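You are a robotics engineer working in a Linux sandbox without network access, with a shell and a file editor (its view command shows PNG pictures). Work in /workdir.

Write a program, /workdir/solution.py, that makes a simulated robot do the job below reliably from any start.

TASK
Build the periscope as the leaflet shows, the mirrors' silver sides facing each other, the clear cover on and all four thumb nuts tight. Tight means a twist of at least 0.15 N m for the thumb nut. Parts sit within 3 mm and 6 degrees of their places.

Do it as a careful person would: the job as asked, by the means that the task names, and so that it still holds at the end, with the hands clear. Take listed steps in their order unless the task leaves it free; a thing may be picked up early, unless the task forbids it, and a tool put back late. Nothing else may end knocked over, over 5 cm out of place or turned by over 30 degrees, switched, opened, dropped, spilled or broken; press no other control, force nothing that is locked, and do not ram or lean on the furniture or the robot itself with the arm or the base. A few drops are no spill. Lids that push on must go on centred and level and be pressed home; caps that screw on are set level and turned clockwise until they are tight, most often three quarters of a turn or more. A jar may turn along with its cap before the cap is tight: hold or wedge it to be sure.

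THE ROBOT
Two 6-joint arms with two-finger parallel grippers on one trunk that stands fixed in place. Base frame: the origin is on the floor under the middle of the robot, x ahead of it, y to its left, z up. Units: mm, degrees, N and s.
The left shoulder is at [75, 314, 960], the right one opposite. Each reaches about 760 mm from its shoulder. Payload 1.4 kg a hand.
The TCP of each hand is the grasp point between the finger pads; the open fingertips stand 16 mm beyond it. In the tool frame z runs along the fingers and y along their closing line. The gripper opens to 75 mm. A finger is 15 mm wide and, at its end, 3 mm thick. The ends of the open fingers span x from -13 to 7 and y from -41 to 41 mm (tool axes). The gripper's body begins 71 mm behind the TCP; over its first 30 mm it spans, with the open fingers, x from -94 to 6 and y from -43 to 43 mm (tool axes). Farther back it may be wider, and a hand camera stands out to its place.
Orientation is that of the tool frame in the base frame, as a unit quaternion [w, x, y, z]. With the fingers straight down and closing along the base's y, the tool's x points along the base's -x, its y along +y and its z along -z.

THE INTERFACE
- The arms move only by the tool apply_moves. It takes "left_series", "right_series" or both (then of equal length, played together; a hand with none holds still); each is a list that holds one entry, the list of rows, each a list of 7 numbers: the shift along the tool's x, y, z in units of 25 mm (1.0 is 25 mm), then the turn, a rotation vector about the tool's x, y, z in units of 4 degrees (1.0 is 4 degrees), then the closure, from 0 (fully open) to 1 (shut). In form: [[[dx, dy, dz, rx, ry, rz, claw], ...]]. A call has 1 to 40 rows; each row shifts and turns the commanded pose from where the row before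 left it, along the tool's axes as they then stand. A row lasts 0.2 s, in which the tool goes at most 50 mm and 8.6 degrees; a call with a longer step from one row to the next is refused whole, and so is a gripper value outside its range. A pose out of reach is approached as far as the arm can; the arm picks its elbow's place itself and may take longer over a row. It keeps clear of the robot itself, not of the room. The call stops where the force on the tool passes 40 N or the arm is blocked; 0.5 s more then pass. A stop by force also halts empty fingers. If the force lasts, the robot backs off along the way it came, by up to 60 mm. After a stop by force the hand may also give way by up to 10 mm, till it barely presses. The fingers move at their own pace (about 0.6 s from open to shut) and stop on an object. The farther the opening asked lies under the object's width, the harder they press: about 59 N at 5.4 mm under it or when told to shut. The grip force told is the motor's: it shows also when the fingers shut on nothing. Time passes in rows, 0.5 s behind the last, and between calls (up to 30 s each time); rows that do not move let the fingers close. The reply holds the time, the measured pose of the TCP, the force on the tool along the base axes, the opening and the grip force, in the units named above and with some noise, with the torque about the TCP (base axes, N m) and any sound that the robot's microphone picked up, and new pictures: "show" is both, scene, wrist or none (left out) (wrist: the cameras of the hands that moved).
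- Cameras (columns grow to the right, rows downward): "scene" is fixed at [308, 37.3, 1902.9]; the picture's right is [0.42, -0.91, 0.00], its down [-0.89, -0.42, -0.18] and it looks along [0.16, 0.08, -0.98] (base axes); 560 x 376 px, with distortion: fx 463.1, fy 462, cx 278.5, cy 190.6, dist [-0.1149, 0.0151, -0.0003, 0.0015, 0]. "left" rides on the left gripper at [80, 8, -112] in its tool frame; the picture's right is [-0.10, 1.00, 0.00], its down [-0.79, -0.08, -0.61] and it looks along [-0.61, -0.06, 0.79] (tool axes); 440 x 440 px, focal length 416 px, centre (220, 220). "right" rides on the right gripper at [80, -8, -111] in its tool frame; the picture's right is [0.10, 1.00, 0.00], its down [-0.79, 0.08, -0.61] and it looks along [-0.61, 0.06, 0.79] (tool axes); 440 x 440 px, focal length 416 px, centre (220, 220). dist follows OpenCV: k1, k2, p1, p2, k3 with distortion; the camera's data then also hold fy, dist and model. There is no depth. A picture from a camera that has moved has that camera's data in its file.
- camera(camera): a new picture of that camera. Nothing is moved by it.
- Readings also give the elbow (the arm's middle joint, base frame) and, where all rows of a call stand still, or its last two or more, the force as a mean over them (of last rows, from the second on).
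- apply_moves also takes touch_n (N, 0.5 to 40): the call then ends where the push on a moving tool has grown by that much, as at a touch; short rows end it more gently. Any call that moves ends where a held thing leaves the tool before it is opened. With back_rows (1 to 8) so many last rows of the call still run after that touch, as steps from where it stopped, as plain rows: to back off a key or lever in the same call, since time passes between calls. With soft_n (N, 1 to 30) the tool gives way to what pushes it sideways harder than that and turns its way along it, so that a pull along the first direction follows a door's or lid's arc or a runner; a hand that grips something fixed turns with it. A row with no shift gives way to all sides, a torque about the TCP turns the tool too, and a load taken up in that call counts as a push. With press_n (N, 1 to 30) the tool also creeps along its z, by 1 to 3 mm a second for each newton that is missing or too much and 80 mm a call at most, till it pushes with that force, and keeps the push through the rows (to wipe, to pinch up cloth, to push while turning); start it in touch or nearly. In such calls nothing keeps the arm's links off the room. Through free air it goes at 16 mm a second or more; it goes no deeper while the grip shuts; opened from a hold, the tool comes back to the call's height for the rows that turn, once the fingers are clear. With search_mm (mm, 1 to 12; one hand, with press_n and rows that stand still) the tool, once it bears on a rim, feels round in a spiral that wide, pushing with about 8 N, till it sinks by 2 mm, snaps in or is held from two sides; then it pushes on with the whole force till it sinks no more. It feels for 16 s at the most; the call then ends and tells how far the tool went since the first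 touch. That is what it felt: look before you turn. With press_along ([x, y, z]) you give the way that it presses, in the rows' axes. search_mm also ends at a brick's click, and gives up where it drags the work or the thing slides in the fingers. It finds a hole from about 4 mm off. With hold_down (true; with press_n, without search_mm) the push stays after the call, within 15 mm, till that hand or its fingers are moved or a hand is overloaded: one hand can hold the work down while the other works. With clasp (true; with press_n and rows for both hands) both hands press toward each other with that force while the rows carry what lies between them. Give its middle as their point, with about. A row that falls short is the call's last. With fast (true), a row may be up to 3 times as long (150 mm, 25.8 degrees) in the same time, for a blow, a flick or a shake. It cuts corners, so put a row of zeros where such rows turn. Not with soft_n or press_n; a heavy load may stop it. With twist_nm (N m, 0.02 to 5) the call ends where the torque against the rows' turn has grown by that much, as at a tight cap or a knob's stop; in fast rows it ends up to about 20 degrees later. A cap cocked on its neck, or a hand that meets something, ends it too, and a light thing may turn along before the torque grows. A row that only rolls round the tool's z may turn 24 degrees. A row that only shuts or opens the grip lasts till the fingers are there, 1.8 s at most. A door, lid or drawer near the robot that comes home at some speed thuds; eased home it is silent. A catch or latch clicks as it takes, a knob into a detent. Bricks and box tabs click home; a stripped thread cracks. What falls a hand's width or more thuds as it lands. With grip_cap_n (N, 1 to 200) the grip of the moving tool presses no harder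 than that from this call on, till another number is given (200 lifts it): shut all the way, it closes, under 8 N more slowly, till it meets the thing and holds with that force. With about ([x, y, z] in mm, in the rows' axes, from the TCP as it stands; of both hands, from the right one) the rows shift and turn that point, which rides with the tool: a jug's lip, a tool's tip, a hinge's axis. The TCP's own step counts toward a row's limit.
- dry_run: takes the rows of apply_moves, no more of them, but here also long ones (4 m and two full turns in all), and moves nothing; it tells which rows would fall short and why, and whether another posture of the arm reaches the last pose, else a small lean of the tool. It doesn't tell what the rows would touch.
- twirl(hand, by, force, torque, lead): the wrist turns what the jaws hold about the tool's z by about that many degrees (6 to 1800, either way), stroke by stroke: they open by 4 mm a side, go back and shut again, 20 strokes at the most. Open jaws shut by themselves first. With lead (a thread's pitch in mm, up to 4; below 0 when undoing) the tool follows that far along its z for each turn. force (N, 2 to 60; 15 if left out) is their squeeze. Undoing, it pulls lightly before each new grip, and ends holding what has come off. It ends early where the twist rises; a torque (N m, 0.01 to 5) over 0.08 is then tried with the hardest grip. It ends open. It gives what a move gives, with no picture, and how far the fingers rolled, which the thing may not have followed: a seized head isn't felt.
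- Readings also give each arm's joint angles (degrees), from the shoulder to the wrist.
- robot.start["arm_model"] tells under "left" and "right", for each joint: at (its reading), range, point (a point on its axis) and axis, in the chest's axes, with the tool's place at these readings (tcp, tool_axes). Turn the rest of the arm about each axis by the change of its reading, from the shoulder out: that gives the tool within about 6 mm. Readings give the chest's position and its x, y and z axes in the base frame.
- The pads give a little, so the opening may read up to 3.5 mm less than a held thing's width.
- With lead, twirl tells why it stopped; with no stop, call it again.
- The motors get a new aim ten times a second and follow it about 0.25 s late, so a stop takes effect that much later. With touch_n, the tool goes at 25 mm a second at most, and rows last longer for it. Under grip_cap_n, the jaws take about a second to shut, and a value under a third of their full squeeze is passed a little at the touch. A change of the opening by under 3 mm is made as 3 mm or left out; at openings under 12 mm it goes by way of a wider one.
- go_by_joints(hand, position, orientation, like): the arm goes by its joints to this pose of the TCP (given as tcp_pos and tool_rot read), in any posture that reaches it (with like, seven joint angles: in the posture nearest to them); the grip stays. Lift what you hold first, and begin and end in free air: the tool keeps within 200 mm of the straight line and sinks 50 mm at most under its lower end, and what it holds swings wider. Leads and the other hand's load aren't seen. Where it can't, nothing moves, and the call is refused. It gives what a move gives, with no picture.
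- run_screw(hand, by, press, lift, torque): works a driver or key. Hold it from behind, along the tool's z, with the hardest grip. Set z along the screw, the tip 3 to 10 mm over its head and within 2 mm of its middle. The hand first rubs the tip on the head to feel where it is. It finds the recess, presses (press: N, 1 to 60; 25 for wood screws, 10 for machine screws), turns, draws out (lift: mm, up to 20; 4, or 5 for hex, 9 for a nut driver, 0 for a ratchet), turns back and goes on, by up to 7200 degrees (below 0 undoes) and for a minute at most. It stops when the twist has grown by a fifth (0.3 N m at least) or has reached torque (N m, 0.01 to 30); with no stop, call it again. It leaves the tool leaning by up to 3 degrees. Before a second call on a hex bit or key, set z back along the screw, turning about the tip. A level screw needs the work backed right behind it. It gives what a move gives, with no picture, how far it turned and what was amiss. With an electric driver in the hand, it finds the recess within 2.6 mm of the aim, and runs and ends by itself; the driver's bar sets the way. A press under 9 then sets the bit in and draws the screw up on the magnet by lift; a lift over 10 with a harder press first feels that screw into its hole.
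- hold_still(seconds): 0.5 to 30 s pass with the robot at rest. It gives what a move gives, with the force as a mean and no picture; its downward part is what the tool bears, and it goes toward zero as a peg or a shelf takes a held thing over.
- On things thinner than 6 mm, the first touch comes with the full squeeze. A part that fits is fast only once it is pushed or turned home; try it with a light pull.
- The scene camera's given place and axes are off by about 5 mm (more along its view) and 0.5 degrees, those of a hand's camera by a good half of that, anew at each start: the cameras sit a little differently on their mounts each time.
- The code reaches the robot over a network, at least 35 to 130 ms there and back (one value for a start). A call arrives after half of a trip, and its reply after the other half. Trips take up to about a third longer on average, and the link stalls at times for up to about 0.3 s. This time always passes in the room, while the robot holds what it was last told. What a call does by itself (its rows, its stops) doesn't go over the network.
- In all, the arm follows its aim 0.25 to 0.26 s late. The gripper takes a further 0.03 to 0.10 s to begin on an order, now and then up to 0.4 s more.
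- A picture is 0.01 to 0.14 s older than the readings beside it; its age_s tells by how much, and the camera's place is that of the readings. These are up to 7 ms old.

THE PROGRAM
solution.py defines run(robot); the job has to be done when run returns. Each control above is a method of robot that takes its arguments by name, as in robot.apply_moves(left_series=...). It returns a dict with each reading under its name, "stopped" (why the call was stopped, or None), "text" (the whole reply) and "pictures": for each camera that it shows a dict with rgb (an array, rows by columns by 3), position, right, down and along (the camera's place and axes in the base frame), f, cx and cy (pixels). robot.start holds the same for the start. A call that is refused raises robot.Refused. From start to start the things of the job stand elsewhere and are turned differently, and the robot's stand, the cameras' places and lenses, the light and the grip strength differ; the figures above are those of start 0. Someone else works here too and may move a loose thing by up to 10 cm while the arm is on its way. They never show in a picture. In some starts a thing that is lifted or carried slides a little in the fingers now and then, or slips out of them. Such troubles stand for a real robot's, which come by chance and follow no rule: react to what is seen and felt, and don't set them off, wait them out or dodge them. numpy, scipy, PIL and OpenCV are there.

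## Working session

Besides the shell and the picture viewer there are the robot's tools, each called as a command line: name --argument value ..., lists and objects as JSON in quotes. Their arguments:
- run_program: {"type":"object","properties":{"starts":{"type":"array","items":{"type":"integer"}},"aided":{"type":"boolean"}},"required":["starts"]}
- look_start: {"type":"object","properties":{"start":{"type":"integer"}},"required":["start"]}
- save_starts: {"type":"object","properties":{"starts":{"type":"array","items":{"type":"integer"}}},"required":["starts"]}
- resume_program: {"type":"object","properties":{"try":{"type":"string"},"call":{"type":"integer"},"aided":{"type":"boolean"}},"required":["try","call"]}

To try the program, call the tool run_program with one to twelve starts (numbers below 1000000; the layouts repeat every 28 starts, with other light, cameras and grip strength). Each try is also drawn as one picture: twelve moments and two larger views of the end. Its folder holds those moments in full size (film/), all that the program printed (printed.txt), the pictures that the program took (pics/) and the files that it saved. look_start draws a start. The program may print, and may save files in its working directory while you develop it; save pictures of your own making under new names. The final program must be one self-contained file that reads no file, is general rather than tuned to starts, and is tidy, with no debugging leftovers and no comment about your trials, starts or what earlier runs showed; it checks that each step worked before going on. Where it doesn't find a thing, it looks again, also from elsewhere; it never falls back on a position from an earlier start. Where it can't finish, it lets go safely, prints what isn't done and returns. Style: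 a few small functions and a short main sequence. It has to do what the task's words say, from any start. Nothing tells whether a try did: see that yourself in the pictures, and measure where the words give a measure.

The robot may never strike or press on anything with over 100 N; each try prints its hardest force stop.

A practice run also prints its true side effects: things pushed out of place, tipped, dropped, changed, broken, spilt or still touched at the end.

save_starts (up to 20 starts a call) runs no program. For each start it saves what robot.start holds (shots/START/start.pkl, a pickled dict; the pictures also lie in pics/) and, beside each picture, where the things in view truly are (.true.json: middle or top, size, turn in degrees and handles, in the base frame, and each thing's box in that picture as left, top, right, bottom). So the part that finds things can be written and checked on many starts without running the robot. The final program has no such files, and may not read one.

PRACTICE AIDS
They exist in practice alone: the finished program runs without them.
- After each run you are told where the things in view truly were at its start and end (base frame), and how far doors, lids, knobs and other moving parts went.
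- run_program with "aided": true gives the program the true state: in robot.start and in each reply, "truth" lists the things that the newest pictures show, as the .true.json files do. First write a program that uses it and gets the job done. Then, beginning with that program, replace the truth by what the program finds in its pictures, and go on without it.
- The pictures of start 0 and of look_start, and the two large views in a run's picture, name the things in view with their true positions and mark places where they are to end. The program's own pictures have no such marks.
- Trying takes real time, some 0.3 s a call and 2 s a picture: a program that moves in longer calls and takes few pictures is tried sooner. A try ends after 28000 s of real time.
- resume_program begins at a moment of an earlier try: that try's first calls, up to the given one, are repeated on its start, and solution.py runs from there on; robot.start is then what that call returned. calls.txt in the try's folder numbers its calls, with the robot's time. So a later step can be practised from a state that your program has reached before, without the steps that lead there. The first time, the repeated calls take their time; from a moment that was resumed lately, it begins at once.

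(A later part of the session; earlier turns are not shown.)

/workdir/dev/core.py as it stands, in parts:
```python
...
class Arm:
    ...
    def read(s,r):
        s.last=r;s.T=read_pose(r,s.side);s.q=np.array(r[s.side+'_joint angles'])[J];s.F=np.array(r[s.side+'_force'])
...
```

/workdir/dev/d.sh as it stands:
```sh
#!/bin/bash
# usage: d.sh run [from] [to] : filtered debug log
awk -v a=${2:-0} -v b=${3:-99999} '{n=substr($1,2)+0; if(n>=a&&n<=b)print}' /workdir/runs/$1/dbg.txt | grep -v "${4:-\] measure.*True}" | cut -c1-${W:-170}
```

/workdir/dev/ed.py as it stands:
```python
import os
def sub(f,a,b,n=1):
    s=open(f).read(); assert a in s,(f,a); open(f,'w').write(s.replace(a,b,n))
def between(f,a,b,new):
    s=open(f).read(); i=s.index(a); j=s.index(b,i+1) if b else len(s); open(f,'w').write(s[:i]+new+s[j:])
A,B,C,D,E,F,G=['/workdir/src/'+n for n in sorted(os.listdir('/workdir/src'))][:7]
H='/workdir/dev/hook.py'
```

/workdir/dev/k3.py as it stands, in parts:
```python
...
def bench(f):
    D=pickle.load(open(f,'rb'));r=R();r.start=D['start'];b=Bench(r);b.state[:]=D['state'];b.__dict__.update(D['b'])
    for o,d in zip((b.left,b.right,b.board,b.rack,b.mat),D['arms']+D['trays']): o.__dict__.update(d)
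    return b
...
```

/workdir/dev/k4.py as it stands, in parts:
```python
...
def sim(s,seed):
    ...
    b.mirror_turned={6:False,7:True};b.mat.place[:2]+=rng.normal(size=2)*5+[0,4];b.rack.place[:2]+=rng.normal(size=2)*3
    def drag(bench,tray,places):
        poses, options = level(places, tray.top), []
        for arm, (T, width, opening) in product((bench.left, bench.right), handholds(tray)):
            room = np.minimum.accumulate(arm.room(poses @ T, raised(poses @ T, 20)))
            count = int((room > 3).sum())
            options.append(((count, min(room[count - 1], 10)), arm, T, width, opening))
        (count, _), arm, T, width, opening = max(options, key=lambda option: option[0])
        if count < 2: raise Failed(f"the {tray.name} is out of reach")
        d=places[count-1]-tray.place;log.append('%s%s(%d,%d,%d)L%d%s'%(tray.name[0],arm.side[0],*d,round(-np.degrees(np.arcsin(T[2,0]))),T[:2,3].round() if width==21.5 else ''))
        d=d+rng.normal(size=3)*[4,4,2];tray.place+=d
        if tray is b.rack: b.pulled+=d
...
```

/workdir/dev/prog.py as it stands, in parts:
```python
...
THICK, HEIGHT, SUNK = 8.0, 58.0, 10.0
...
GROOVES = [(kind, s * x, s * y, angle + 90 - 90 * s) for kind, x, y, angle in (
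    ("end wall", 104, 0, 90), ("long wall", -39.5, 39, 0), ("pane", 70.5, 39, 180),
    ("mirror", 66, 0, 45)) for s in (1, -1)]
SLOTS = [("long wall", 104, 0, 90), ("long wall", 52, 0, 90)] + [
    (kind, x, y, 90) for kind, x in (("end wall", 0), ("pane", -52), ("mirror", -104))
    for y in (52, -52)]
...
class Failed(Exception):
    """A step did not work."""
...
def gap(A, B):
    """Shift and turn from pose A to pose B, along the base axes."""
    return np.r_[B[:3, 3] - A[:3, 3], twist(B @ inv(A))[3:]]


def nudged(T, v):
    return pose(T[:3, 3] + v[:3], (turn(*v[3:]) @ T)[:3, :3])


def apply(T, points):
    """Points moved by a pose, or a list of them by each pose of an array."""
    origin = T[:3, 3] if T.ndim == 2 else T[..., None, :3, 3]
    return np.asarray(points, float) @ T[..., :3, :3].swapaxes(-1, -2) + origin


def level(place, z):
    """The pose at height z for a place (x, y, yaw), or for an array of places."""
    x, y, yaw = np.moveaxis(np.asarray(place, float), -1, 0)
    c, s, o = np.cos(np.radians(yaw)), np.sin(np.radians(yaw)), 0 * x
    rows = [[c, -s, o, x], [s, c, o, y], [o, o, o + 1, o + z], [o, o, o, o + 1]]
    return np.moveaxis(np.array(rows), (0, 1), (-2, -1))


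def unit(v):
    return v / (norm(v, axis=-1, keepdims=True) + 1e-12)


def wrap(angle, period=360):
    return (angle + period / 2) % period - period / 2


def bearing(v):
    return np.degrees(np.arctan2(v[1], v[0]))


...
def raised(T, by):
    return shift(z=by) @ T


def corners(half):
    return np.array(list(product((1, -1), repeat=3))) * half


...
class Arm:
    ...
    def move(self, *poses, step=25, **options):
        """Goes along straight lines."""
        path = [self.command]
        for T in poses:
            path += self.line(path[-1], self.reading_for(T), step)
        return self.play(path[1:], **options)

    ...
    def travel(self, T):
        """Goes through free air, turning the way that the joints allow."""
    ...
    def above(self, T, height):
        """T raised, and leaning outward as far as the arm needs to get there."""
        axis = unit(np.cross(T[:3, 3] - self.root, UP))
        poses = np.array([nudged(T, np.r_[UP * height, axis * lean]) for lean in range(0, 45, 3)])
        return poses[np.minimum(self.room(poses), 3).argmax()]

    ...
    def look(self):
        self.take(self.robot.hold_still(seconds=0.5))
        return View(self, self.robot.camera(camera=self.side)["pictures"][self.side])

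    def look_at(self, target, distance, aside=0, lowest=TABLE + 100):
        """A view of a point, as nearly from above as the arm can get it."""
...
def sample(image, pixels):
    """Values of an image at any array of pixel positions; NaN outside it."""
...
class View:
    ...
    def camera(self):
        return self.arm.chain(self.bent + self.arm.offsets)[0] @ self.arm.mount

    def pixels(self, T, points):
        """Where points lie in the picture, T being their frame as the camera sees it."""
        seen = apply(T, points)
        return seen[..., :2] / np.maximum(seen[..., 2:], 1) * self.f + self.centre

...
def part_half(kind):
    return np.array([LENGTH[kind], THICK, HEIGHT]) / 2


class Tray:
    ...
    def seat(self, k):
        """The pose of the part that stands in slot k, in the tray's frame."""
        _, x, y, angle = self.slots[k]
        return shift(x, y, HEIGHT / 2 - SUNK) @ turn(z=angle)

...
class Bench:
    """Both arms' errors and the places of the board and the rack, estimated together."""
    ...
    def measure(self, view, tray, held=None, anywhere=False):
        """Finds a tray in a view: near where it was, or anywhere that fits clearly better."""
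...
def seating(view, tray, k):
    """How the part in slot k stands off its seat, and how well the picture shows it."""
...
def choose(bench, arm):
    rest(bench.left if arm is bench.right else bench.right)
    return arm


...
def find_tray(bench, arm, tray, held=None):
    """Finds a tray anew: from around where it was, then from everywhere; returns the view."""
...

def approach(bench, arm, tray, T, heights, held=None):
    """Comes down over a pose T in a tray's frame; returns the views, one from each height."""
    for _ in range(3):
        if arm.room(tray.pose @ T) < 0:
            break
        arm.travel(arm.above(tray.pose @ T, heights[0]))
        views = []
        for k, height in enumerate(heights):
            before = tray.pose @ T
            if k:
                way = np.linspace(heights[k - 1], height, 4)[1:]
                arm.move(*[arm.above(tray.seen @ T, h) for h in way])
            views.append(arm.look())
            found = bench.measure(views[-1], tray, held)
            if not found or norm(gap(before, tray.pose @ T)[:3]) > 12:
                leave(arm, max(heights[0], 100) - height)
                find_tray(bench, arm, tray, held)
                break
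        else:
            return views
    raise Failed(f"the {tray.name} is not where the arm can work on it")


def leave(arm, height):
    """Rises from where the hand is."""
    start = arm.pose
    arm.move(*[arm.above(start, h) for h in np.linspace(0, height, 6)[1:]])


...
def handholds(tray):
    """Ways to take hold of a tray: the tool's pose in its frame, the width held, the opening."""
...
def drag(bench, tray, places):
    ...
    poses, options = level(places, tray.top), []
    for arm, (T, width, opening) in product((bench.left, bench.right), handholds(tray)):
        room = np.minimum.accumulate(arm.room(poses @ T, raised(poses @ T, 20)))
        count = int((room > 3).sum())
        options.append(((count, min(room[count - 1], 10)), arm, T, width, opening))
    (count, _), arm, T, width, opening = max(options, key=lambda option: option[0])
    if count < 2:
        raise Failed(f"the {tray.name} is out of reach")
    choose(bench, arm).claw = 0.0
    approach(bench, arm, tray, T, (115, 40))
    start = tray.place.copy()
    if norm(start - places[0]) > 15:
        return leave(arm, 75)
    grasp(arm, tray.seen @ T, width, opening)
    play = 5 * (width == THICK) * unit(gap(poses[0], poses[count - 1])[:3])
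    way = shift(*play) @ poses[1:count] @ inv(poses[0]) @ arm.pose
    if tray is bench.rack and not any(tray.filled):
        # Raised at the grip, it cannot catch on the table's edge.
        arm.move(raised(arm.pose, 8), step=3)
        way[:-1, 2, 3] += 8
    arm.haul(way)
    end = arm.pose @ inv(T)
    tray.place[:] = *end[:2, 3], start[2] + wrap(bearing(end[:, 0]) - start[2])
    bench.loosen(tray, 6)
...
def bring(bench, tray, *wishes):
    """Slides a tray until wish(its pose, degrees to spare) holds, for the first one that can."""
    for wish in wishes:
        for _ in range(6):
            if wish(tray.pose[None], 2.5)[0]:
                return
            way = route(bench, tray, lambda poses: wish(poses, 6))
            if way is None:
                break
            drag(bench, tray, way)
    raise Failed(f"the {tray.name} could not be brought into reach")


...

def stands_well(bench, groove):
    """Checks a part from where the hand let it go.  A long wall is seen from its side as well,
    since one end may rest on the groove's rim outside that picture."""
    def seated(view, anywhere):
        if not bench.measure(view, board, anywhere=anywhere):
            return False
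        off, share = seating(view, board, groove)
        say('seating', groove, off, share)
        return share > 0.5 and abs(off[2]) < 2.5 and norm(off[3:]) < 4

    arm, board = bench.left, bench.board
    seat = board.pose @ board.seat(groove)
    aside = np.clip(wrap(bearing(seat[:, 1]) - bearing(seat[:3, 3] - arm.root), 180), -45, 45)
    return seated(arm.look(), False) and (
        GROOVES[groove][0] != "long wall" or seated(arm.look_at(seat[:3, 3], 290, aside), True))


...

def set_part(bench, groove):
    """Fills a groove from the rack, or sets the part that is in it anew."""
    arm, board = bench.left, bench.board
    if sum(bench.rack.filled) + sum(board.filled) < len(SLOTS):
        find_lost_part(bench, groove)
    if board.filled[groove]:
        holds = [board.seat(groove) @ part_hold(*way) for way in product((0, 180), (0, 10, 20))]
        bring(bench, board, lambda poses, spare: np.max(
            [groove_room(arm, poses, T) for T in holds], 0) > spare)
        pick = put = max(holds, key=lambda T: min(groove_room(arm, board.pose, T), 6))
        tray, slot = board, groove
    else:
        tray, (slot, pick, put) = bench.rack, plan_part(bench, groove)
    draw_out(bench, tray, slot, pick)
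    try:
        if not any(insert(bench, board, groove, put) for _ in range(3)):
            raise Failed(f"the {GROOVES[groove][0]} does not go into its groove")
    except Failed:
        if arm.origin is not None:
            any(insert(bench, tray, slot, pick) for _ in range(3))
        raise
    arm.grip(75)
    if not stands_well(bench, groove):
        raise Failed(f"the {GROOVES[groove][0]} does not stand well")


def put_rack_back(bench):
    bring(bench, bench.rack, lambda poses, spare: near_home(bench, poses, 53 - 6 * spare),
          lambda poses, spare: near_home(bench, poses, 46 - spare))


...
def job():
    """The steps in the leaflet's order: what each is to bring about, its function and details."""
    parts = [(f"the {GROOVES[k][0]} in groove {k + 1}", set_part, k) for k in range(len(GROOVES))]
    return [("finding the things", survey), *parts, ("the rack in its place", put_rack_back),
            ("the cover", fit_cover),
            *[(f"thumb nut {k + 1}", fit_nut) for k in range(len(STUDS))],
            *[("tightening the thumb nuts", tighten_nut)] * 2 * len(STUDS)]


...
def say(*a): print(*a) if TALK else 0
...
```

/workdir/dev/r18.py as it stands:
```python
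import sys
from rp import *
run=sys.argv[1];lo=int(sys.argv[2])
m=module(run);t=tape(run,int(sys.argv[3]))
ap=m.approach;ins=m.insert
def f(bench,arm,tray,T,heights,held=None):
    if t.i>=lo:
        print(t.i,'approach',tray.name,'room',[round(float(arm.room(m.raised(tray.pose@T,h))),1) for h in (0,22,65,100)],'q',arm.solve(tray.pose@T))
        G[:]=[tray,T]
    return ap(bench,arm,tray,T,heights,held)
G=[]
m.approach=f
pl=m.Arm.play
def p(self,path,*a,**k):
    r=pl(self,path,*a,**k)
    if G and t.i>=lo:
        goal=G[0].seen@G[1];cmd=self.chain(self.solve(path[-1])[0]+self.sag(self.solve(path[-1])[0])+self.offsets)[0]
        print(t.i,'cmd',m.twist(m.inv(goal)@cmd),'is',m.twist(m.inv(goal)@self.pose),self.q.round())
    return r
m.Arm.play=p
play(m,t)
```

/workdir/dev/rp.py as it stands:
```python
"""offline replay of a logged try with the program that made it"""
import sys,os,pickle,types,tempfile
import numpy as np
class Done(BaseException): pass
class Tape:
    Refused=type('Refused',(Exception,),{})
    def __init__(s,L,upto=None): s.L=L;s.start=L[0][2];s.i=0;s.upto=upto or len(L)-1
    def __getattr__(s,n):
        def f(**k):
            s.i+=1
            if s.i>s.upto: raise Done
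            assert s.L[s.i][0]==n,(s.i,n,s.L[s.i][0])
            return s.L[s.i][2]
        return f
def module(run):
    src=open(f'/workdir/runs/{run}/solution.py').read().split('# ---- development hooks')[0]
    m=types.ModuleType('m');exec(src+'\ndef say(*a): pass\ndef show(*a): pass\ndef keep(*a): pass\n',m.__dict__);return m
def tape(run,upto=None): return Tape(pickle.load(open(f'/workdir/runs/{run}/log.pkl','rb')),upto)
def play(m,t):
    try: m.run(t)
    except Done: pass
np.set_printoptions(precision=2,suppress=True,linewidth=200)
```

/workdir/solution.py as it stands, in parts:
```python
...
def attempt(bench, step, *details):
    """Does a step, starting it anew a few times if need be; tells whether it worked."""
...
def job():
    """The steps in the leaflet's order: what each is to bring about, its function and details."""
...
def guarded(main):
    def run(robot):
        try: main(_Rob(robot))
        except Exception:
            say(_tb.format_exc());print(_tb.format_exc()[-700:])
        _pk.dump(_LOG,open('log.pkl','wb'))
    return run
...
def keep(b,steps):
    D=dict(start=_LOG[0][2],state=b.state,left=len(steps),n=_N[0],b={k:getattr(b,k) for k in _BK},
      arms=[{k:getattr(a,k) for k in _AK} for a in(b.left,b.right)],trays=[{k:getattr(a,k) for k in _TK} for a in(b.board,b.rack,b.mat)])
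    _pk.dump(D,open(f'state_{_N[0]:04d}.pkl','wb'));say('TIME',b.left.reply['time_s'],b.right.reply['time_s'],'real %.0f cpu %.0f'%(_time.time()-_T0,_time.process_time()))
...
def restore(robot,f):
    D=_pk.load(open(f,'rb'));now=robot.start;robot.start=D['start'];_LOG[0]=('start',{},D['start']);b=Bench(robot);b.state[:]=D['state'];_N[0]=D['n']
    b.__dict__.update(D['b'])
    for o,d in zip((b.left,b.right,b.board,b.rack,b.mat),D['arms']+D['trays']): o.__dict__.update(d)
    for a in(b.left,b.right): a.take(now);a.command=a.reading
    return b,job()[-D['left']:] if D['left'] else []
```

```bash
cd /workdir/dev; timeout 300 python r18.py 030_start174 344 380 2>&1 | tail -30; sed -n 344,352p ../runs/030_start174/calls.txt | cut -c1-300
```

```text
set_part: the grip missed
344 approach board room [20.6, 18.5, 13.0, 6.6] q (array([-42.04,  57.63,  60.25,  63.92,   4.67, -68.89]), np.float64(474.3626866149681))
345 cmd [  8.73   0.16 -99.57  -0.04   0.04  -0.  ] is [   3.74   -9.13 -101.88    1.85   -1.18   -0.45] [-42.  56.  40.  81.   7. -67.]
346 cmd [  8.73   0.16 -99.57  -0.04   0.04  -0.  ] is [  8.39  -2.54 -96.84   0.35  -0.02   0.21] [-42.  55.  41.  81.   8. -66.]
349 cmd [  5.92   0.26 -64.68  -0.03   0.01  -0.  ] is [ 11.18  11.73 -63.36  -2.74   0.89   0.2 ] [-42.  54.  52.  75.   8. -66.]
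352 cmd [  2.01   0.19 -21.82  -0.04   0.01  -0.  ] is [ 17.12  11.77 -41.53  -1.11   4.58  -0.37] [-42.  53.  59.  69.  12. -66.]
355 cmd [  0.23   0.3  -11.84  -0.08   1.09   0.09] is [ 18.89  12.86 -38.02  -0.59   7.23  -0.38] [-41.  54.  61.  67.  14. -65.]
356 cmd [-0.68  0.31 -1.37 -0.08  1.09  0.09] is [ 20.29  12.99 -29.62  -0.39   7.87  -0.42] [-41.  54.  62.  66.  15. -65.]
357 cmd [ -0.68 -13.23  -1.38  -0.08   1.09   0.09] is [ 20.49   3.32 -18.26  -1.9    7.57   0.18] [-42.  59.  55.  69.  14. -65.]
358 cmd [ -0.69 -16.6   -1.38  -0.08   1.09   0.09] is [ 12.07  -0.85 -12.21  -2.28   3.91   0.56] [-43.  60.  53.  68.  11. -66.]
359 cmd [ -0.69 -18.83  -1.38  -0.08   1.09   0.09] is [ 6.1  -4.22 -4.56 -2.03  2.45  0.62] [-43.  61.  53.  67.   9. -66.]
360 cmd [-10.39 -17.34  -5.25  -0.08   1.09   0.09] is [-0.63 -4.13 -7.01 -2.31  3.16  0.11] [-42.  62.  50.  69.  10. -65.]
361 cmd [-15.37 -17.35  -5.69  -0.08   1.09   0.09] is [-5.27 -3.75 -8.04 -2.21  3.23  0.11] [-41.  63.  49.  70.  10. -65.]
362 cmd [-20.35 -17.35  -6.13  -0.08   1.09   0.09] is [-10.5   -4.35  -6.79  -2.11   3.31   0.11] [-41.  64.  47.  70.  10. -64.]
363 cmd [-1.93  0.34  8.91 -0.09 -3.91  0.09] is [ 1.67  0.94 -1.41  1.15 -3.3   0.21] [-43.  54.  66.  56.   5. -67.]
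364 cmd [ 1.67  0.94 -1.41  1.15 -3.3   0.21] is [ 2.54  1.22 -3.95  2.09 -3.28  0.33] [-43.  52.  68.  54.   5. -67.]
365 cmd [ 10.32   1.63 -88.54   2.06  -3.27   0.33] is [ 14.51  11.46 -88.67  -0.05  -2.41   0.31] [-43.  48.  56.  73.   5. -67.]
365 approach board room [21.4, 19.3, 13.8, 7.3] q (array([-42.23,  57.13,  61.21,  63.47,   4.66, -68.81]), np.float64(472.6413612768256))
366 cmd [   8.34   -0.4  -102.39    0.18   -0.22   -0.09] is [   9.66    3.81 -102.09   -0.55    0.02   -0.01] [-42.  54.  44.  81.   8. -66.]
369 cmd [  5.7    0.2  -64.69  -0.03   0.01  -0.  ] is [  7.14   3.45 -62.82  -0.89   0.39   0.17] [-42.  52.  55.  72.   7. -64.]
372 cmd [  2.01   0.13 -21.82  -0.04   0.01  -0.  ] is [  4.06   3.81 -23.79  -0.76   0.12   0.1 ] [-42.  53.  62.  64.   7. -64.]
375 cmd [ -4.58   0.28 -12.55  -0.12  -3.31   0.05] is [ -0.3    4.89 -12.67  -0.88  -2.04   0.28] [-42.  53.  65.  60.   5. -65.]
376 cmd [ -8.    -3.41 -12.5    0.48  -4.33  -0.14] is [ -4.12   2.25 -13.58  -0.5   -3.12   0.2 ] [-42.  53.  64.  60.   5. -65.]
377 cmd [ -8.36  -4.99 -11.86   0.78  -4.49  -0.27] is [ -4.43   0.99 -12.08  -0.08  -3.38   0.1 ] [-42.  53.  65.  59.   4. -65.]
378 cmd [-5.49  0.29 -2.08 -0.13 -3.31  0.05] is [-2.34  3.13 -9.95 -0.05 -3.02  0.2 ] [-42.  52.  66.  58.   5. -65.]
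379 cmd [-5.49 -2.63 -2.09 -0.13 -3.31  0.05] is [-2.45  1.97 -9.96 -0.24 -2.71  0.19] [-42.  53.  65.  59.   5. -65.]
380 cmd [-5.49 -3.07 -2.09 -0.13 -3.31  0.05] is [ -2.67   1.76 -10.04  -0.09  -2.8    0.06] [-42.  53.  65.  59.   5. -65.]
344 483.7 s apply_moves
345 486.5 s apply_moves
346 487.3 s apply_moves
347 488.4 s hold_still
348 488.4 s camera
349 489.8 s apply_moves
350 490.9 s hold_still
351 491.0 s camera
352 492.2 s apply_moves
```

```bash
cd /workdir/dev; cat > r20.py <<'EOF'
import sys,re
from rp import *
for run in sys.argv[1:]:
    txt=open(f'/workdir/runs/{run}/dbg.txt').read();end=re.findall(r'\[(\d+)\] DONE the (?:mirror in groove 8|rack in its place)',txt)
    m=module(run);t=tape(run,int(end[-1]) if end else None)
    ap=m.approach;G=[]
    def f(bench,arm,tray,T,heights,held=None):
        G[:]=[tray,T,[]]
        try: return ap(bench,arm,tray,T,heights,held)
        finally:
            print('T',run[-3:],t.i,int(held is not None),' '.join('%5.1f %5.1f'%tuple(e) for e in G[2]),flush=True)
            G[:]=[]
    m.approach=f
    me=m.Bench.measure
    def g(self,view,tray,held=None,anywhere=False):
        r=me(self,view,tray,held,anywhere)
        if G:
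            d=m.gap(view.arm.command,view.arm.reading);G[2].append([np.linalg.norm(d[:2]),d[2]])
        if r and tray is self.board and held is None and not tray.covered:
            for k in np.flatnonzero(tray.filled):
                S=tray.seen@tray.seat(k);e=m.apply(m.inv(S),view.camera[:3,3]);dist=np.linalg.norm(e)
                px=view.pixels(m.inv(view.camera)@S,m.corners(m.part_half(tray.slots[k][0])))
                inside=float(np.mean(~np.isnan(m.sample(view.clear,px)[...,0])))
                if inside>0.6:
                    off,share=m.seating(view,tray,k)
                    print('S',run[-3:],t.i,k,sum(tray.filled),'%.0f %.0f %.2f %.2f'%(dist,np.degrees(np.arcsin(e[1]/dist)),inside,share),*np.round(off,2),flush=True)
        return r
    m.Bench.measure=g
    play(m,t)
EOF
export OMP_NUM_THREADS=1 OPENBLAS_NUM_THREADS=1
(timeout 550 python r20.py 030_start174 030_start173 030_start171 030_start177 030_start179 > /tmp/r20a.txt 2>&1 &
timeout 550 python r20.py 030_start180 030_start183 030_start195 030_start197 > /tmp/r20b.txt 2>&1; wait); wc -l /tmp/r20?.txt
```

```text
  188 /tmp/r20a.txt
  148 /tmp/r20b.txt
  336 total
```

```bash
cd /workdir/dev; cat /tmp/r20?.txt | grep -v '^[ST] ' | head; python - <<'EOF'
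import numpy as np
L=[l.split() for f in 'ab' for l in open(f'/tmp/r20{f}.txt')]
T=[l for l in L if l[0]=='T']
for held in '01':
    R=np.array([[float(x) for x in l[4:]] for l in T if l[3]==held and len(l)==(10 if held=='1' else 8)])
    print(held,len(R));print(np.percentile(R,[0,10,50,75,90,95,100],axis=0).round(1))
S=[l for l in L if l[0]=='S']
for l in S:
    if abs(float(l[6]))>18 or l[1]=='174': print(*l[1:])
EOF
```

```text
set_part: the grip missed
0 98
[[ 0.1 -3.   0.2 -4.5]
 [ 0.2 -1.1  0.5 -0.4]
 [ 0.9 -0.   1.2  1.4]
 [ 1.1  0.5  1.7  2.2]
 [ 1.8  0.9  2.3  2.6]
 [ 1.9  1.3  3.   3.2]
 [ 2.2  2.2  3.9  4.6]]
1 75
[[ 0.  -2.3  0.1 -3.5  0.2 -1.8]
 [ 0.2 -1.3  0.3 -1.1  0.5  0.3]
 [ 0.8  0.1  1.   0.9  1.3  1.6]
 [ 1.2  0.6  1.7  1.8  1.7  2.1]
 [ 1.6  1.1  2.4  2.1  2.4  2.6]
 [ 1.8  1.2  2.7  2.6  2.7  3.2]
 [ 2.5  2.4 11.9  4.3 18.4 20.5]]
174 181 1 2 250 2 1.00 0.99 -0.19 -0.04 1.1 -0.36 -0.94 0.44
174 218 0 3 328 44 1.00 0.97 -0.32 0.22 -0.18 0.32 -0.4 -0.1
174 221 1 3 319 14 0.88 1.00 0.19 0.38 0.08 -0.19 -1.18 0.07
174 287 0 4 270 43 1.00 0.98 -0.18 0.24 0.46 -0.94 -0.38 -0.01
174 290 0 4 276 11 0.88 0.99 0.54 0.24 2.02 -0.3 0.61 -0.79
174 328 0 5 263 26 0.88 0.99 -0.15 0.82 1.68 -0.43 -0.14 -0.34
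174 328 4 5 246 -2 1.00 0.99 0.18 -0.12 0.5 -0.24 2.06 0.39
174 390 0 6 353 49 1.00 0.96 -0.19 0.05 0.03 -0.17 0.08 -0.03
174 390 1 6 239 -14 0.62 0.38 1.66 -0.05 5.12 0.47 -3.35 -0.04
174 390 3 6 307 -4 1.00 1.00 -0.01 -0.13 0.01 -0.17 -0.08 0.08
174 390 5 6 249 5 0.88 0.84 -0.51 -0.77 -2.22 0.05 2.56 0.42
174 466 0 7 256 23 1.00 0.98 -0.5 0.14 1.32 -0.61 -0.06 0.21
174 466 4 7 256 20 1.00 0.97 0.47 -0.11 0.7 -1.78 0.89 0.4
174 466 6 7 244 2 1.00 0.98 0.07 -0.29 0.09 -0.71 -0.02 -0.05
174 505 1 8 259 23 1.00 0.72 -1.1 -0.07 -1.3 0.53 -4.27 0.15
174 505 5 8 259 20 1.00 0.66 -2.02 0.49 9.49 -3.37 4.23 0.69
174 505 7 8 247 2 1.00 0.94 0.08 -0.08 1.45 -0.59 -0.78 0.07
173 216 0 3 327 44 1.00 1.00 0.1 -0.04 -0.46 0.23 0.2 -0.06
173 279 1 4 327 44 1.00 1.00 -0.08 -0.12 -0.44 0.57 -0.15 -0.06
173 393 0 7 260 23 1.00 1.00 0.12 0.29 1.86 -1.68 -0.35 0.17
173 393 4 7 260 20 1.00 0.95 0.69 -0.03 1.42 -0.86 0.29 -0.14
173 430 1 8 264 22 1.00 1.00 0.13 0.04 0.54 -0.66 -1.08 -0.07
173 430 5 8 264 21 1.00 0.98 0.39 0.09 -0.1 -0.37 -0.71 -0.37
171 207 1 3 269 42 1.00 0.98 0.12 0.07 0.02 -0.22 -0.09 -0.06
171 247 1 4 326 44 1.00 1.00 -0.06 0.01 -0.18 0.28 -0.1 -0.07
171 319 1 6 259 26 0.88 1.00 0.2 0.48 1.46 -0.78 0.37 -0.21
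171 360 0 7 257 23 1.00 0.93 0.22 0.09 0.06 -0.14 0.98 0.07
171 360 4 7 257 21 1.00 0.97 0.76 -0.02 1.62 -1.17 0.3 -0.21
171 396 2 8 262 -24 1.00 1.00 -0.77 -0.14 0.38 0.35 -0.23 -0.3
171 396 4 8 322 19 0.62 0.93 0.0 0.01 -0.47 -0.09 -0.93 -0.02
177 218 0 3 332 44 1.00 1.00 -0.4 0.03 -0.31 0.56 -0.32 -0.09
177 283 0 4 276 44 1.00 1.00 -0.23 0.14 0.29 -0.51 -0.0 -0.04
177 324 0 5 268 32 1.00 1.00 -0.47 0.49 0.7 -0.3 -0.12 -0.3
177 364 0 6 356 47 0.62 0.78 -0.16 0.05 -6.77 -0.64 -0.08 -0.04
177 405 0 7 266 24 1.00 1.00 -0.35 0.1 1.03 -0.99 -0.75 0.07
177 405 4 7 264 20 1.00 0.98 0.54 -0.17 1.07 -0.91 0.34 0.13
177 445 1 8 275 22 1.00 0.96 0.22 0.2 1.9 -0.78 -0.11 0.07
177 445 5 8 275 20 1.00 1.00 1.06 -0.12 2.02 -1.27 0.84 -0.09
179 233 0 3 322 52 1.00 1.00 -0.22 0.21 0.08 0.18 -0.02 -0.09
179 236 2 3 289 32 0.75 0.99 0.04 0.24 0.3 -0.26 0.03 0.0
179 296 0 4 269 41 1.00 1.00 -0.27 0.35 0.76 -0.92 -0.17 0.01
179 299 3 4 290 -33 0.75 1.00 -0.08 -0.2 0.41 0.75 -0.2 -0.11
179 339 0 5 250 31 1.00 0.99 -0.35 0.81 1.38 -0.7 0.19 -0.31
179 377 0 6 342 49 1.00 1.00 -0.1 0.04 -0.0 -0.07 0.15 -0.02
179 414 0 7 250 23 1.00 0.95 -0.38 0.19 1.54 -1.54 -0.63 0.04
179 414 4 7 250 21 1.00 0.84 -1.63 0.18 -1.15 2.41 0.12 -0.02
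179 453 1 8 249 23 1.00 0.97 1.25 0.11 -0.52 0.51 -0.09 -0.02
179 453 5 8 249 21 1.00 0.97 0.86 0.01 1.94 -1.25 -0.02 -0.26
180 192 0 3 326 44 1.00 1.00 0.11 -0.13 -0.39 0.03 0.33 0.08
180 234 0 4 279 32 0.62 1.00 0.05 0.0 -0.06 0.01 0.42 0.03
180 237 2 4 344 -42 0.62 1.00 -0.48 -0.01 -0.57 0.05 -0.28 0.0
180 273 0 5 254 37 1.00 1.00 -0.28 0.06 0.29 -0.47 0.43 0.03
180 351 0 7 246 30 0.88 1.00 -0.01 0.17 1.28 -1.56 -0.03 0.12
180 351 4 7 246 28 0.75 0.95 0.02 -0.02 -0.1 0.22 -0.18 0.0
180 390 2 8 265 -19 1.00 1.00 -0.61 -0.35 0.58 -0.1 -0.18 -0.19
183 199 0 3 330 44 1.00 1.00 0.26 -0.33 -0.51 0.6 0.24 0.06
183 261 0 4 278 33 0.62 1.00 0.38 -0.0 0.09 0.02 0.11 -0.02
183 264 1 4 336 22 0.62 0.78 0.36 -0.05 -13.23 -0.63 0.18 -0.15
183 264 2 4 342 -42 0.62 1.00 -1.13 0.02 -0.49 -0.07 -0.58 -0.09
183 302 0 5 257 37 1.00 1.00 -0.12 0.02 0.39 -0.61 0.26 -0.03
183 382 0 7 258 27 1.00 1.00 0.15 0.16 1.36 -1.18 -0.06 0.06
183 382 4 7 258 24 1.00 0.91 0.02 -0.03 -0.37 0.37 -0.01 0.01
183 417 2 8 269 -19 1.00 1.00 -0.39 0.02 -0.34 -0.51 0.18 -0.03
195 227 0 3 325 44 1.00 1.00 -0.27 0.22 0.02 0.1 -0.02 -0.14
195 230 0 3 331 20 0.62 1.00 0.28 -0.23 -0.75 0.34 -0.56 -0.09
195 230 2 3 289 32 0.75 1.00 -0.32 0.06 -0.74 0.37 -0.24 -0.08
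195 290 0 4 271 43 1.00 1.00 -0.24 0.25 0.44 -0.53 -0.11 -0.0
195 330 0 5 260 32 1.00 1.00 -0.33 0.61 1.08 -0.37 0.18 -0.31
195 405 0 7 260 24 1.00 0.98 -0.4 0.14 1.19 -0.9 -0.54 0.1
195 405 4 7 259 20 1.00 1.00 0.67 0.0 -0.53 -1.41 0.33 -0.19
195 444 1 8 259 24 1.00 0.98 1.03 0.12 0.25 0.42 0.8 -0.01
195 444 5 8 258 20 1.00 1.00 0.62 -0.03 1.36 -0.58 0.31 -0.23
197 206 0 3 324 44 1.00 1.00 -0.24 -0.12 -0.13 -0.4 0.54 0.03
197 267 1 4 328 43 1.00 1.00 -0.48 0.38 0.52 -0.38 -0.22 -0.1
197 381 0 7 257 27 1.00 1.00 -0.48 0.12 1.24 -1.27 0.0 0.22
197 381 4 7 256 24 1.00 0.91 -0.19 0.06 0.45 -0.68 -0.84 0.04
197 421 2 8 266 -19 1.00 1.00 -0.58 -0.05 0.09 -0.18 -0.0 -0.15
```

```bash
cd /workdir/dev; cat > /tmp/p1.py <<'EOF'
from ed import *
between(D,'def approach(bench','def leave(arm','''def descend(arm, T, start, end):
    """Comes down over T; where friction puts the hand aside, it allows for that and comes again.
    Tells whether the way was free."""
    way = [arm.above(T, height) for height in np.linspace(start, end, 4)]
    for first in (1, 0, 0):
        arm.move(*way[first:])
        miss = gap(way[-1], arm.pose)
        if miss[2] > 8 or norm(miss[:2]) < 3.5:
            break
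        say('  descend', start, end, miss)
        arm.command = nudged(arm.command, miss * [1, 1, 0, 1, 1, 1])
    return miss[2] <= 8


def approach(bench, arm, tray, T, heights, held=None):
    """Comes down over a pose T in a tray's frame; returns the views, one from each height."""
    for _ in range(3):
        if arm.room(tray.pose @ T) < 0:
            break
        arm.travel(arm.above(tray.pose @ T, heights[0]))
        views = []
        for k, height in enumerate(heights):
            before = tray.pose @ T
            free = k == 0 or descend(arm, tray.seen @ T, heights[k - 1], height)
            views.append(arm.look())
            found = free and bench.measure(views[-1], tray, held)
            if not found or norm(gap(before, tray.pose @ T)[:3]) > 12:
                say('  approach again', free, found)
                leave(arm, max(heights[0], 100) - height)
                find_tray(bench, arm, tray, held)
                break
        else:
            return views
    raise Failed(f"the {tray.name} is not where the arm can work on it")


''')
between(D,'def drag(bench','    choose(bench, arm).claw = 0.0','''def best_hold(bench, tray, places):
    """Through how many of these places one grip can slide a tray, and that arm and handhold."""
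    poses, options = level(places, tray.top), []
    for arm, (T, width, opening) in product((bench.left, bench.right), handholds(tray)):
        room = np.minimum.accumulate(arm.room(poses @ T, raised(poses @ T, 20)))
        count = int((room > 3).sum())
        options.append((count, min(room[count - 1], 10), (arm, T, width, opening)))
    return max(options, key=lambda option: option[:2])[::2]


def drag(bench, tray, places, hold):
    """Slides a tray through some places."""
    poses, (arm, T, width, opening) = level(places, tray.top), hold
''')
sub(D,'gap(poses[0], poses[count - 1])','gap(poses[0], poses[-1])')
sub(D,'poses[1:count] @','poses[1:] @')
sub(D,'''            if way is None:
                break
            drag(bench, tray, way)
''','''            count, hold = (0, None) if way is None else best_hold(bench, tray, way)
            if count < 2:
                break
            drag(bench, tray, way[:count], hold)
''')
between(E,'def stands_well(bench','def set_part(bench','''def seatings(bench, tray, k):
    """Yields how the part in slot k stands off its seat, for each view that shows it there.
    The views are of its face: edge on, a part that rests on the rim looks well seated."""
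    arm, seat = choose(bench, bench.left), tray.pose @ tray.seat(k)
    square = bearing(seat[:, 1]) - bearing(seat[:3, 3] - arm.root)
    asides = sorted((-45, -22, 0, 22, 45), key=lambda aside: abs(wrap(aside - square, 180)))
    for aside, distance in zip(asides, (290, 320, 270)):
        view = arm.look_at((tray.pose @ tray.seat(k))[:3, 3], distance, aside)
        if bench.measure(view, tray, anywhere=True):
            off, share = seating(view, tray, k)
            say('seating', tray.name, k, aside, off, share, unit(apply(inv(tray.seen @ tray.seat(k)), view.camera[:3, 3])))
            if share > 0.65 and off[2] > -3:
                yield off


def stands_well(bench, groove):
    return any(off[2] < 2.5 and norm(off[3:]) < 3 for off in seatings(bench, bench.board, groove))


def find_lost_part(bench, groove):
    """Looks whether a part that left the fingers has dropped into a slot or into its groove."""
    kind = GROOVES[groove][0]
    places = [(bench.rack, k) for k, slot in enumerate(SLOTS) if slot[0] == kind]
    for tray, k in [*places, (bench.board, groove)]:
        if not tray.filled[k] and any(off[2] < SUNK for off in seatings(bench, tray, k)):
            tray.filled[k] = True
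            return
    raise Failed(f"the {kind} has fallen and does not stand where it could be taken again")


''')
sub(E,'def put_rack_back(bench):','''def check_part(bench, groove):
    """Sets a part anew if it has been disturbed."""
    if not (bench.board.filled[groove] and stands_well(bench, groove)):
        set_part(bench, groove)


def put_rack_back(bench):''')
between(G,'    parts = [(f"the','            *[(f"thumb nut','''    parts = [(f"the {GROOVES[k][0]} in groove {k + 1}", step, k)
             for step in (set_part, check_part) for k in range(len(GROOVES))]
    return [("finding the things", survey), *parts, ("the rack in its place", put_rack_back),
            ("the cover", fit_cover),
''')
EOF
PYTHONPATH=. python /tmp/p1.py; sed -n 1,12p build.py; grep -n "drag\|bring" k2.py k4.py | head -20; cd ..; W=150 dev/d.sh 030_start181 140 260 | head -70; cat runs/030_start181/printed.txt
```

```text
import sys,glob,re
src=''.join(open(f).read() for f in sorted(glob.glob('/workdir/src/*.py')))
open('/workdir/dev/prog.py','w').write(src+'\ndef say(*a): print(*a) if TALK else 0\nTALK=1\ndef show(*a): pass\n')
if len(sys.argv)>1:
    src+='\n\n'+open('/workdir/dev/hook.py').read()
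    for f in sys.argv[1:]:
        if f!='dev': src+='\n\n'+open(f).read()
else:
    src=''.join(l for l in src.splitlines(True) if not re.match(r'\s*(say|show|keep)\(',l) and not l.rstrip().endswith('# dev'))
open('/workdir/solution.py','w').write(src)
k2.py:11:    def drag(bench,tray,places):
k2.py:22:    P.drag=drag
k2.py:27:        log.append('|');bring(b,b.board,lambda *at: can_cover(b,*at));b.board.covered=True;log.append('|')
k4.py:12:    def drag(bench,tray,places):
k4.py:23:    P.drag=drag
k4.py:28:        log.append('|');bring(b,b.board,lambda *at: can_cover(b,*at));b.board.covered=True;log.append('|')
[155] FAILED set_part (0,) the grip missed
[178] FAILED set_part (0,) the grip missed
[196] FAILED set_part (0,) the grip missed
set_part: the left hand lost what it carried
set_part: the end wall has fallen and does not stand where it could be taken again
set_part: the grip missed
set_part: the grip missed
set_part: the grip missed
Not done: the end wall in groove 1; the end wall in groove 2; the long wall in groove 3; the long wall in groove 4; the pane in groove 5; the pane in groove 6; the mirror in groove 7; the mirror in groove 8; the rack in its place; the cover; thumb nut 1; thumb nut 2; thumb nut 3; thumb nut 4; tightening the thumb nuts.
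```

```bash
cd /workdir/dev; cat k4.py; cat > e8.py <<'EOF'
def main(robot):
    if robot.start['time_s']>1:
        bench, steps = restore(robot, '/workdir/runs/030_start174/state_0328.pkl')
        steps=job()[6:7]
    else:
        bench, steps = Bench(robot), job()[:17]
    while steps and attempt(bench, *steps[0][1:]):
        say('DONE', steps.pop(0)[0]); keep(bench, steps)
    print('left', len(steps))
run=guarded(main)
EOF
cd ..; python dev/build.py dev/e8.py; python -c "import ast;ast.parse(open('solution.py').read())"; python -m pyflakes solution.py 2>&1 | head
```

```text
from replay import *
import time
P.TALK=0
def sim(s,seed):
    rng=np.random.default_rng(seed*100+s)
    t0=time.time()
    r=R();r.start=pickle.load(open(f'/workdir/shots/{s}/start.pkl','rb'));b=Bench(r);L=lay.layout(s);log=[]
    for tray,n,o in ((b.board,'grooved',OFF[0]),(b.rack,'rack',OFF[1]),(b.mat,'cover board',90)):
        t=lay.get(L,n)[0];tray.place[:]=*t['centre'][:2],wrap(t['yaw']+o,180)
    t=lay.get(L,'periscope cover')[0];b.cover=shift(*t['centre'][:2],752)@turn(z=t['yaw']+OFF[2])
    b.mirror_turned={6:False,7:True};b.mat.place[:2]+=rng.normal(size=2)*5+[0,4];b.rack.place[:2]+=rng.normal(size=2)*3
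    def drag(bench,tray,places):
        poses, options = level(places, tray.top), []
        for arm, (T, width, opening) in product((bench.left, bench.right), handholds(tray)):
            room = np.minimum.accumulate(arm.room(poses @ T, raised(poses @ T, 20)))
            count = int((room > 3).sum())
            options.append(((count, min(room[count - 1], 10)), arm, T, width, opening))
        (count, _), arm, T, width, opening = max(options, key=lambda option: option[0])
        if count < 2: raise Failed(f"the {tray.name} is out of reach")
        d=places[count-1]-tray.place;log.append('%s%s(%d,%d,%d)L%d%s'%(tray.name[0],arm.side[0],*d,round(-np.degrees(np.arcsin(T[2,0]))),T[:2,3].round() if width==21.5 else ''))
        d=d+rng.normal(size=3)*[4,4,2];tray.place+=d
        if tray is b.rack: b.pulled+=d
    P.drag=drag
    try:
        for g in range(8):
            slot,_,_=plan_part(b,g);b.rack.filled[slot]=False;b.board.filled[g]=True
        log.append('|');put_rack_back(b)
        log.append('|');bring(b,b.board,lambda *at: can_cover(b,*at));b.board.covered=True;log.append('|')
        st=list(STUDS)
        while st: st.remove(reach_stud(b,st,[b.right])[1]);b.board.place+=rng.normal(size=3)*[4,4,1.5]
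        log.append('|');turns={s:0 for s in STUDS}
        for _ in range(8):
            a,stud=reach_stud(b,[(x, y) for x, y in STUDS if turns[x, y] <= min(turns[x, -y], 1)],(b.left,b.right));turns[stud]+=1;log.append(a.side[0]+str(STUDS.index(stud)))
    except Failed as e: log.append('FAILED '+str(e))
    print(s,*log,b.pulled.round(),b.board.place.round(),'%.0fs'%(time.time()-t0),flush=True)
OFF=[0,90,0]
for seed in sys.argv[1:]:
    for s in range(28): sim(s,int(seed))
python3.13: No module named pyflakes
```

```bash
cd /workdir/dev; python - <<'EOF'
s=open('k4.py').read()
i=s.index('    def drag(');j=s.index('        d=places[count-1]')
s=s[:i]+'    def drag(bench,tray,places,hold):\n        arm,T,width,opening=hold;count=len(places)\n'+s[j:]
open('k4.py','w').write(s)
EOF
export OMP_NUM_THREADS=1 OPENBLAS_NUM_THREADS=1; nohup python k4.py 1 2 3 4 > /tmp/k4.txt 2>&1 &
sleep 25; cat /tmp/k4.txt | cut -c1-150
```

```text
0 bl(-80,-40,18)L0 rl(-30,0,-6)L0 rl(-50,0,-6)L0 | rl(60,0,6)L0[-119.   36.] | | bl(20,-40,66)L0 bl(10,-80,84)L20 bl(-50,80,-72)L20 | l1 r2 bl(-10,-10
```

resume_program --try "030_start174" --call 328 --aided true

```text
start 174: the program ran to its end; ended at 513 s after 39 calls; force stops 0; side effects: none; picture: runs/031_start174/film.png
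truly, at the start (base frame, mm): grooved periscope board middle [537.0, -39.0, 782.0], turned 74.0 degrees; long wall middle [603.0, 238.0, 776.0], turned -90.0 degrees; long wall middle [551.0, 238.0, 776.0], turned -90.0 degrees; end wall middle [499.0, 290.0, 776.0], turned -90.0 degrees; end wall middle [499.0, 186.0, 776.0], turned -90.0 degrees; window pane middle [447.0, 290.0, 776.0], turned -90.0 degrees; window pane middle [447.0, 186.0, 776.0], turned -90.0 degrees; red-backed mirror middle [395.0, 290.0, 776.0], turned -90.0 degrees; red-backed mirror middle [395.0, 186.0, 776.0], turned -90.0 degrees; periscope cover middle [486.0, -318.0, 768.0], turned 5.0 degrees; thumb nut middle [585.0, -441.0, 761.0], turned 77.0 degrees; thumb nut middle [452.0, -452.0, 761.0], turned -14.0 degrees; thumb nut middle [506.0, -435.0, 761.0], turned -161.0 degrees; thumb nut middle [653.0, -419.0, 753.0], turned 88.0 degrees; cover board middle [489.0, -354.0, 746.0], turned -85.0 degrees; wall rack middle [499.0, 238.0, 748.0], turned -90.0 degrees
truly, at the end (base frame, mm): grooved periscope board middle [427.0, 12.0, 782.0], turned 26.0 degrees; long wall middle [480.0, -6.0, 777.0], turned 26.0 degrees; long wall middle [374.0, 29.0, 777.0], turned -154.0 degrees; end wall middle [521.0, 57.0, 777.0], turned 116.0 degrees; end wall middle [334.0, -35.0, 777.0], turned 117.0 degrees; window pane middle [473.0, 78.0, 777.0], turned -153.0 degrees; window pane middle [382.0, -54.0, 777.0], turned -154.0 degrees; red-backed mirror middle [372.0, 287.0, 776.0], turned -89.0 degrees; red-backed mirror middle [375.0, 184.0, 776.0], turned -89.0 degrees; periscope cover middle [486.0, -318.0, 768.0], turned 5.0 degrees; thumb nut middle [585.0, -441.0, 761.0],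 turned 77.0 degrees; thumb nut middle [452.0, -452.0, 761.0], turned -14.0 degrees; thumb nut middle [506.0, -435.0, 761.0], turned -161.0 degrees; thumb nut middle [653.0, -419.0, 753.0], turned 88.0 degrees; wall rack middle [477.0, 238.0, 748.0], turned -89.0 degrees; cover board middle [489.0, -354.0, 746.0], turned -85.0 degrees
left 0
```

```bash
cd /workdir; grep -v estimate runs/031_start174/dbg.txt | cut -c1-170; cat /tmp/k4.txt | wc -l; grep FAILED /tmp/k4.txt
```

```text
[331] measure l rack True [326, 350] [463.54 247.89   2.21] d [-0.83 -0.32  0.13] local [-0.03  0.16  0.8   0.09 -0.07  0.03]
[334] measure l rack True [238, 256] [463.76 247.87   2.3 ] d [ 0.23 -0.02  0.09] local [0.1  0.29 0.11 0.17 0.08 0.09]
[341] grasp l [-0.36 -0.43 -0.24  0.   -0.01  0.12] 7.2
[347] measure l board True [183, 196] [414.66  16.58  26.65] d [-1.78 -0.21 -0.27] local [-1.87 -0.38  0.93  0.02  0.28 -0.02]
[348]   descend 100 65 [-11.35   9.41   1.88   2.19   2.22  -0.52]
[351] measure l board True [147, 184] [414.45  16.31  26.7 ] d [-0.2  -0.27  0.04] local [-0.54 -0.5   0.48 -0.06  0.07  0.07]
[354] measure l board True [124, 152] [414.39  16.47  26.74] d [-0.06  0.16  0.04] local [-0.44  0.27 -0.36 -0.2   0.09  0.16]
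[354] in hand pane [-1.1   0.1   0.66 -0.09  0.91  0.09]
[358]   corner [4.  0.  3.5 5. ] [-5.41  0.99  3.04  0.12  5.16 -0.08] [-3.1  3.   1.1]
[359]   corner [-6.   0.   6.5  5. ] [ 1.75  1.29  7.38  0.13  6.1  -0.04] [-5.4  2.9  0.8]
[360]   corner [-1.   0.  -3.5  0. ] [-1.03 -0.15 -0.55 -0.28  0.56 -0.32] [ 4.1 -2.5  7.3]
[360]   feet [-0.57 -0.51  0.38  0.44]
[363] insert True board 5
[367] measure l board True [243, 307] [413.54  15.64  26.66] d [-0.85 -0.83 -0.08] local [ 0.13 -0.58  0.65 -0.19 -0.07 -0.01]
[367] seating board 5 -22 [ 0.17  0.08  0.59 -0.9  -0.28 -0.09] 1.0 [0.12 0.52 0.85]
[367] DONE the pane in groove 6
[367] TIME 512.7 465.1 real 501 cpu 3
67
```

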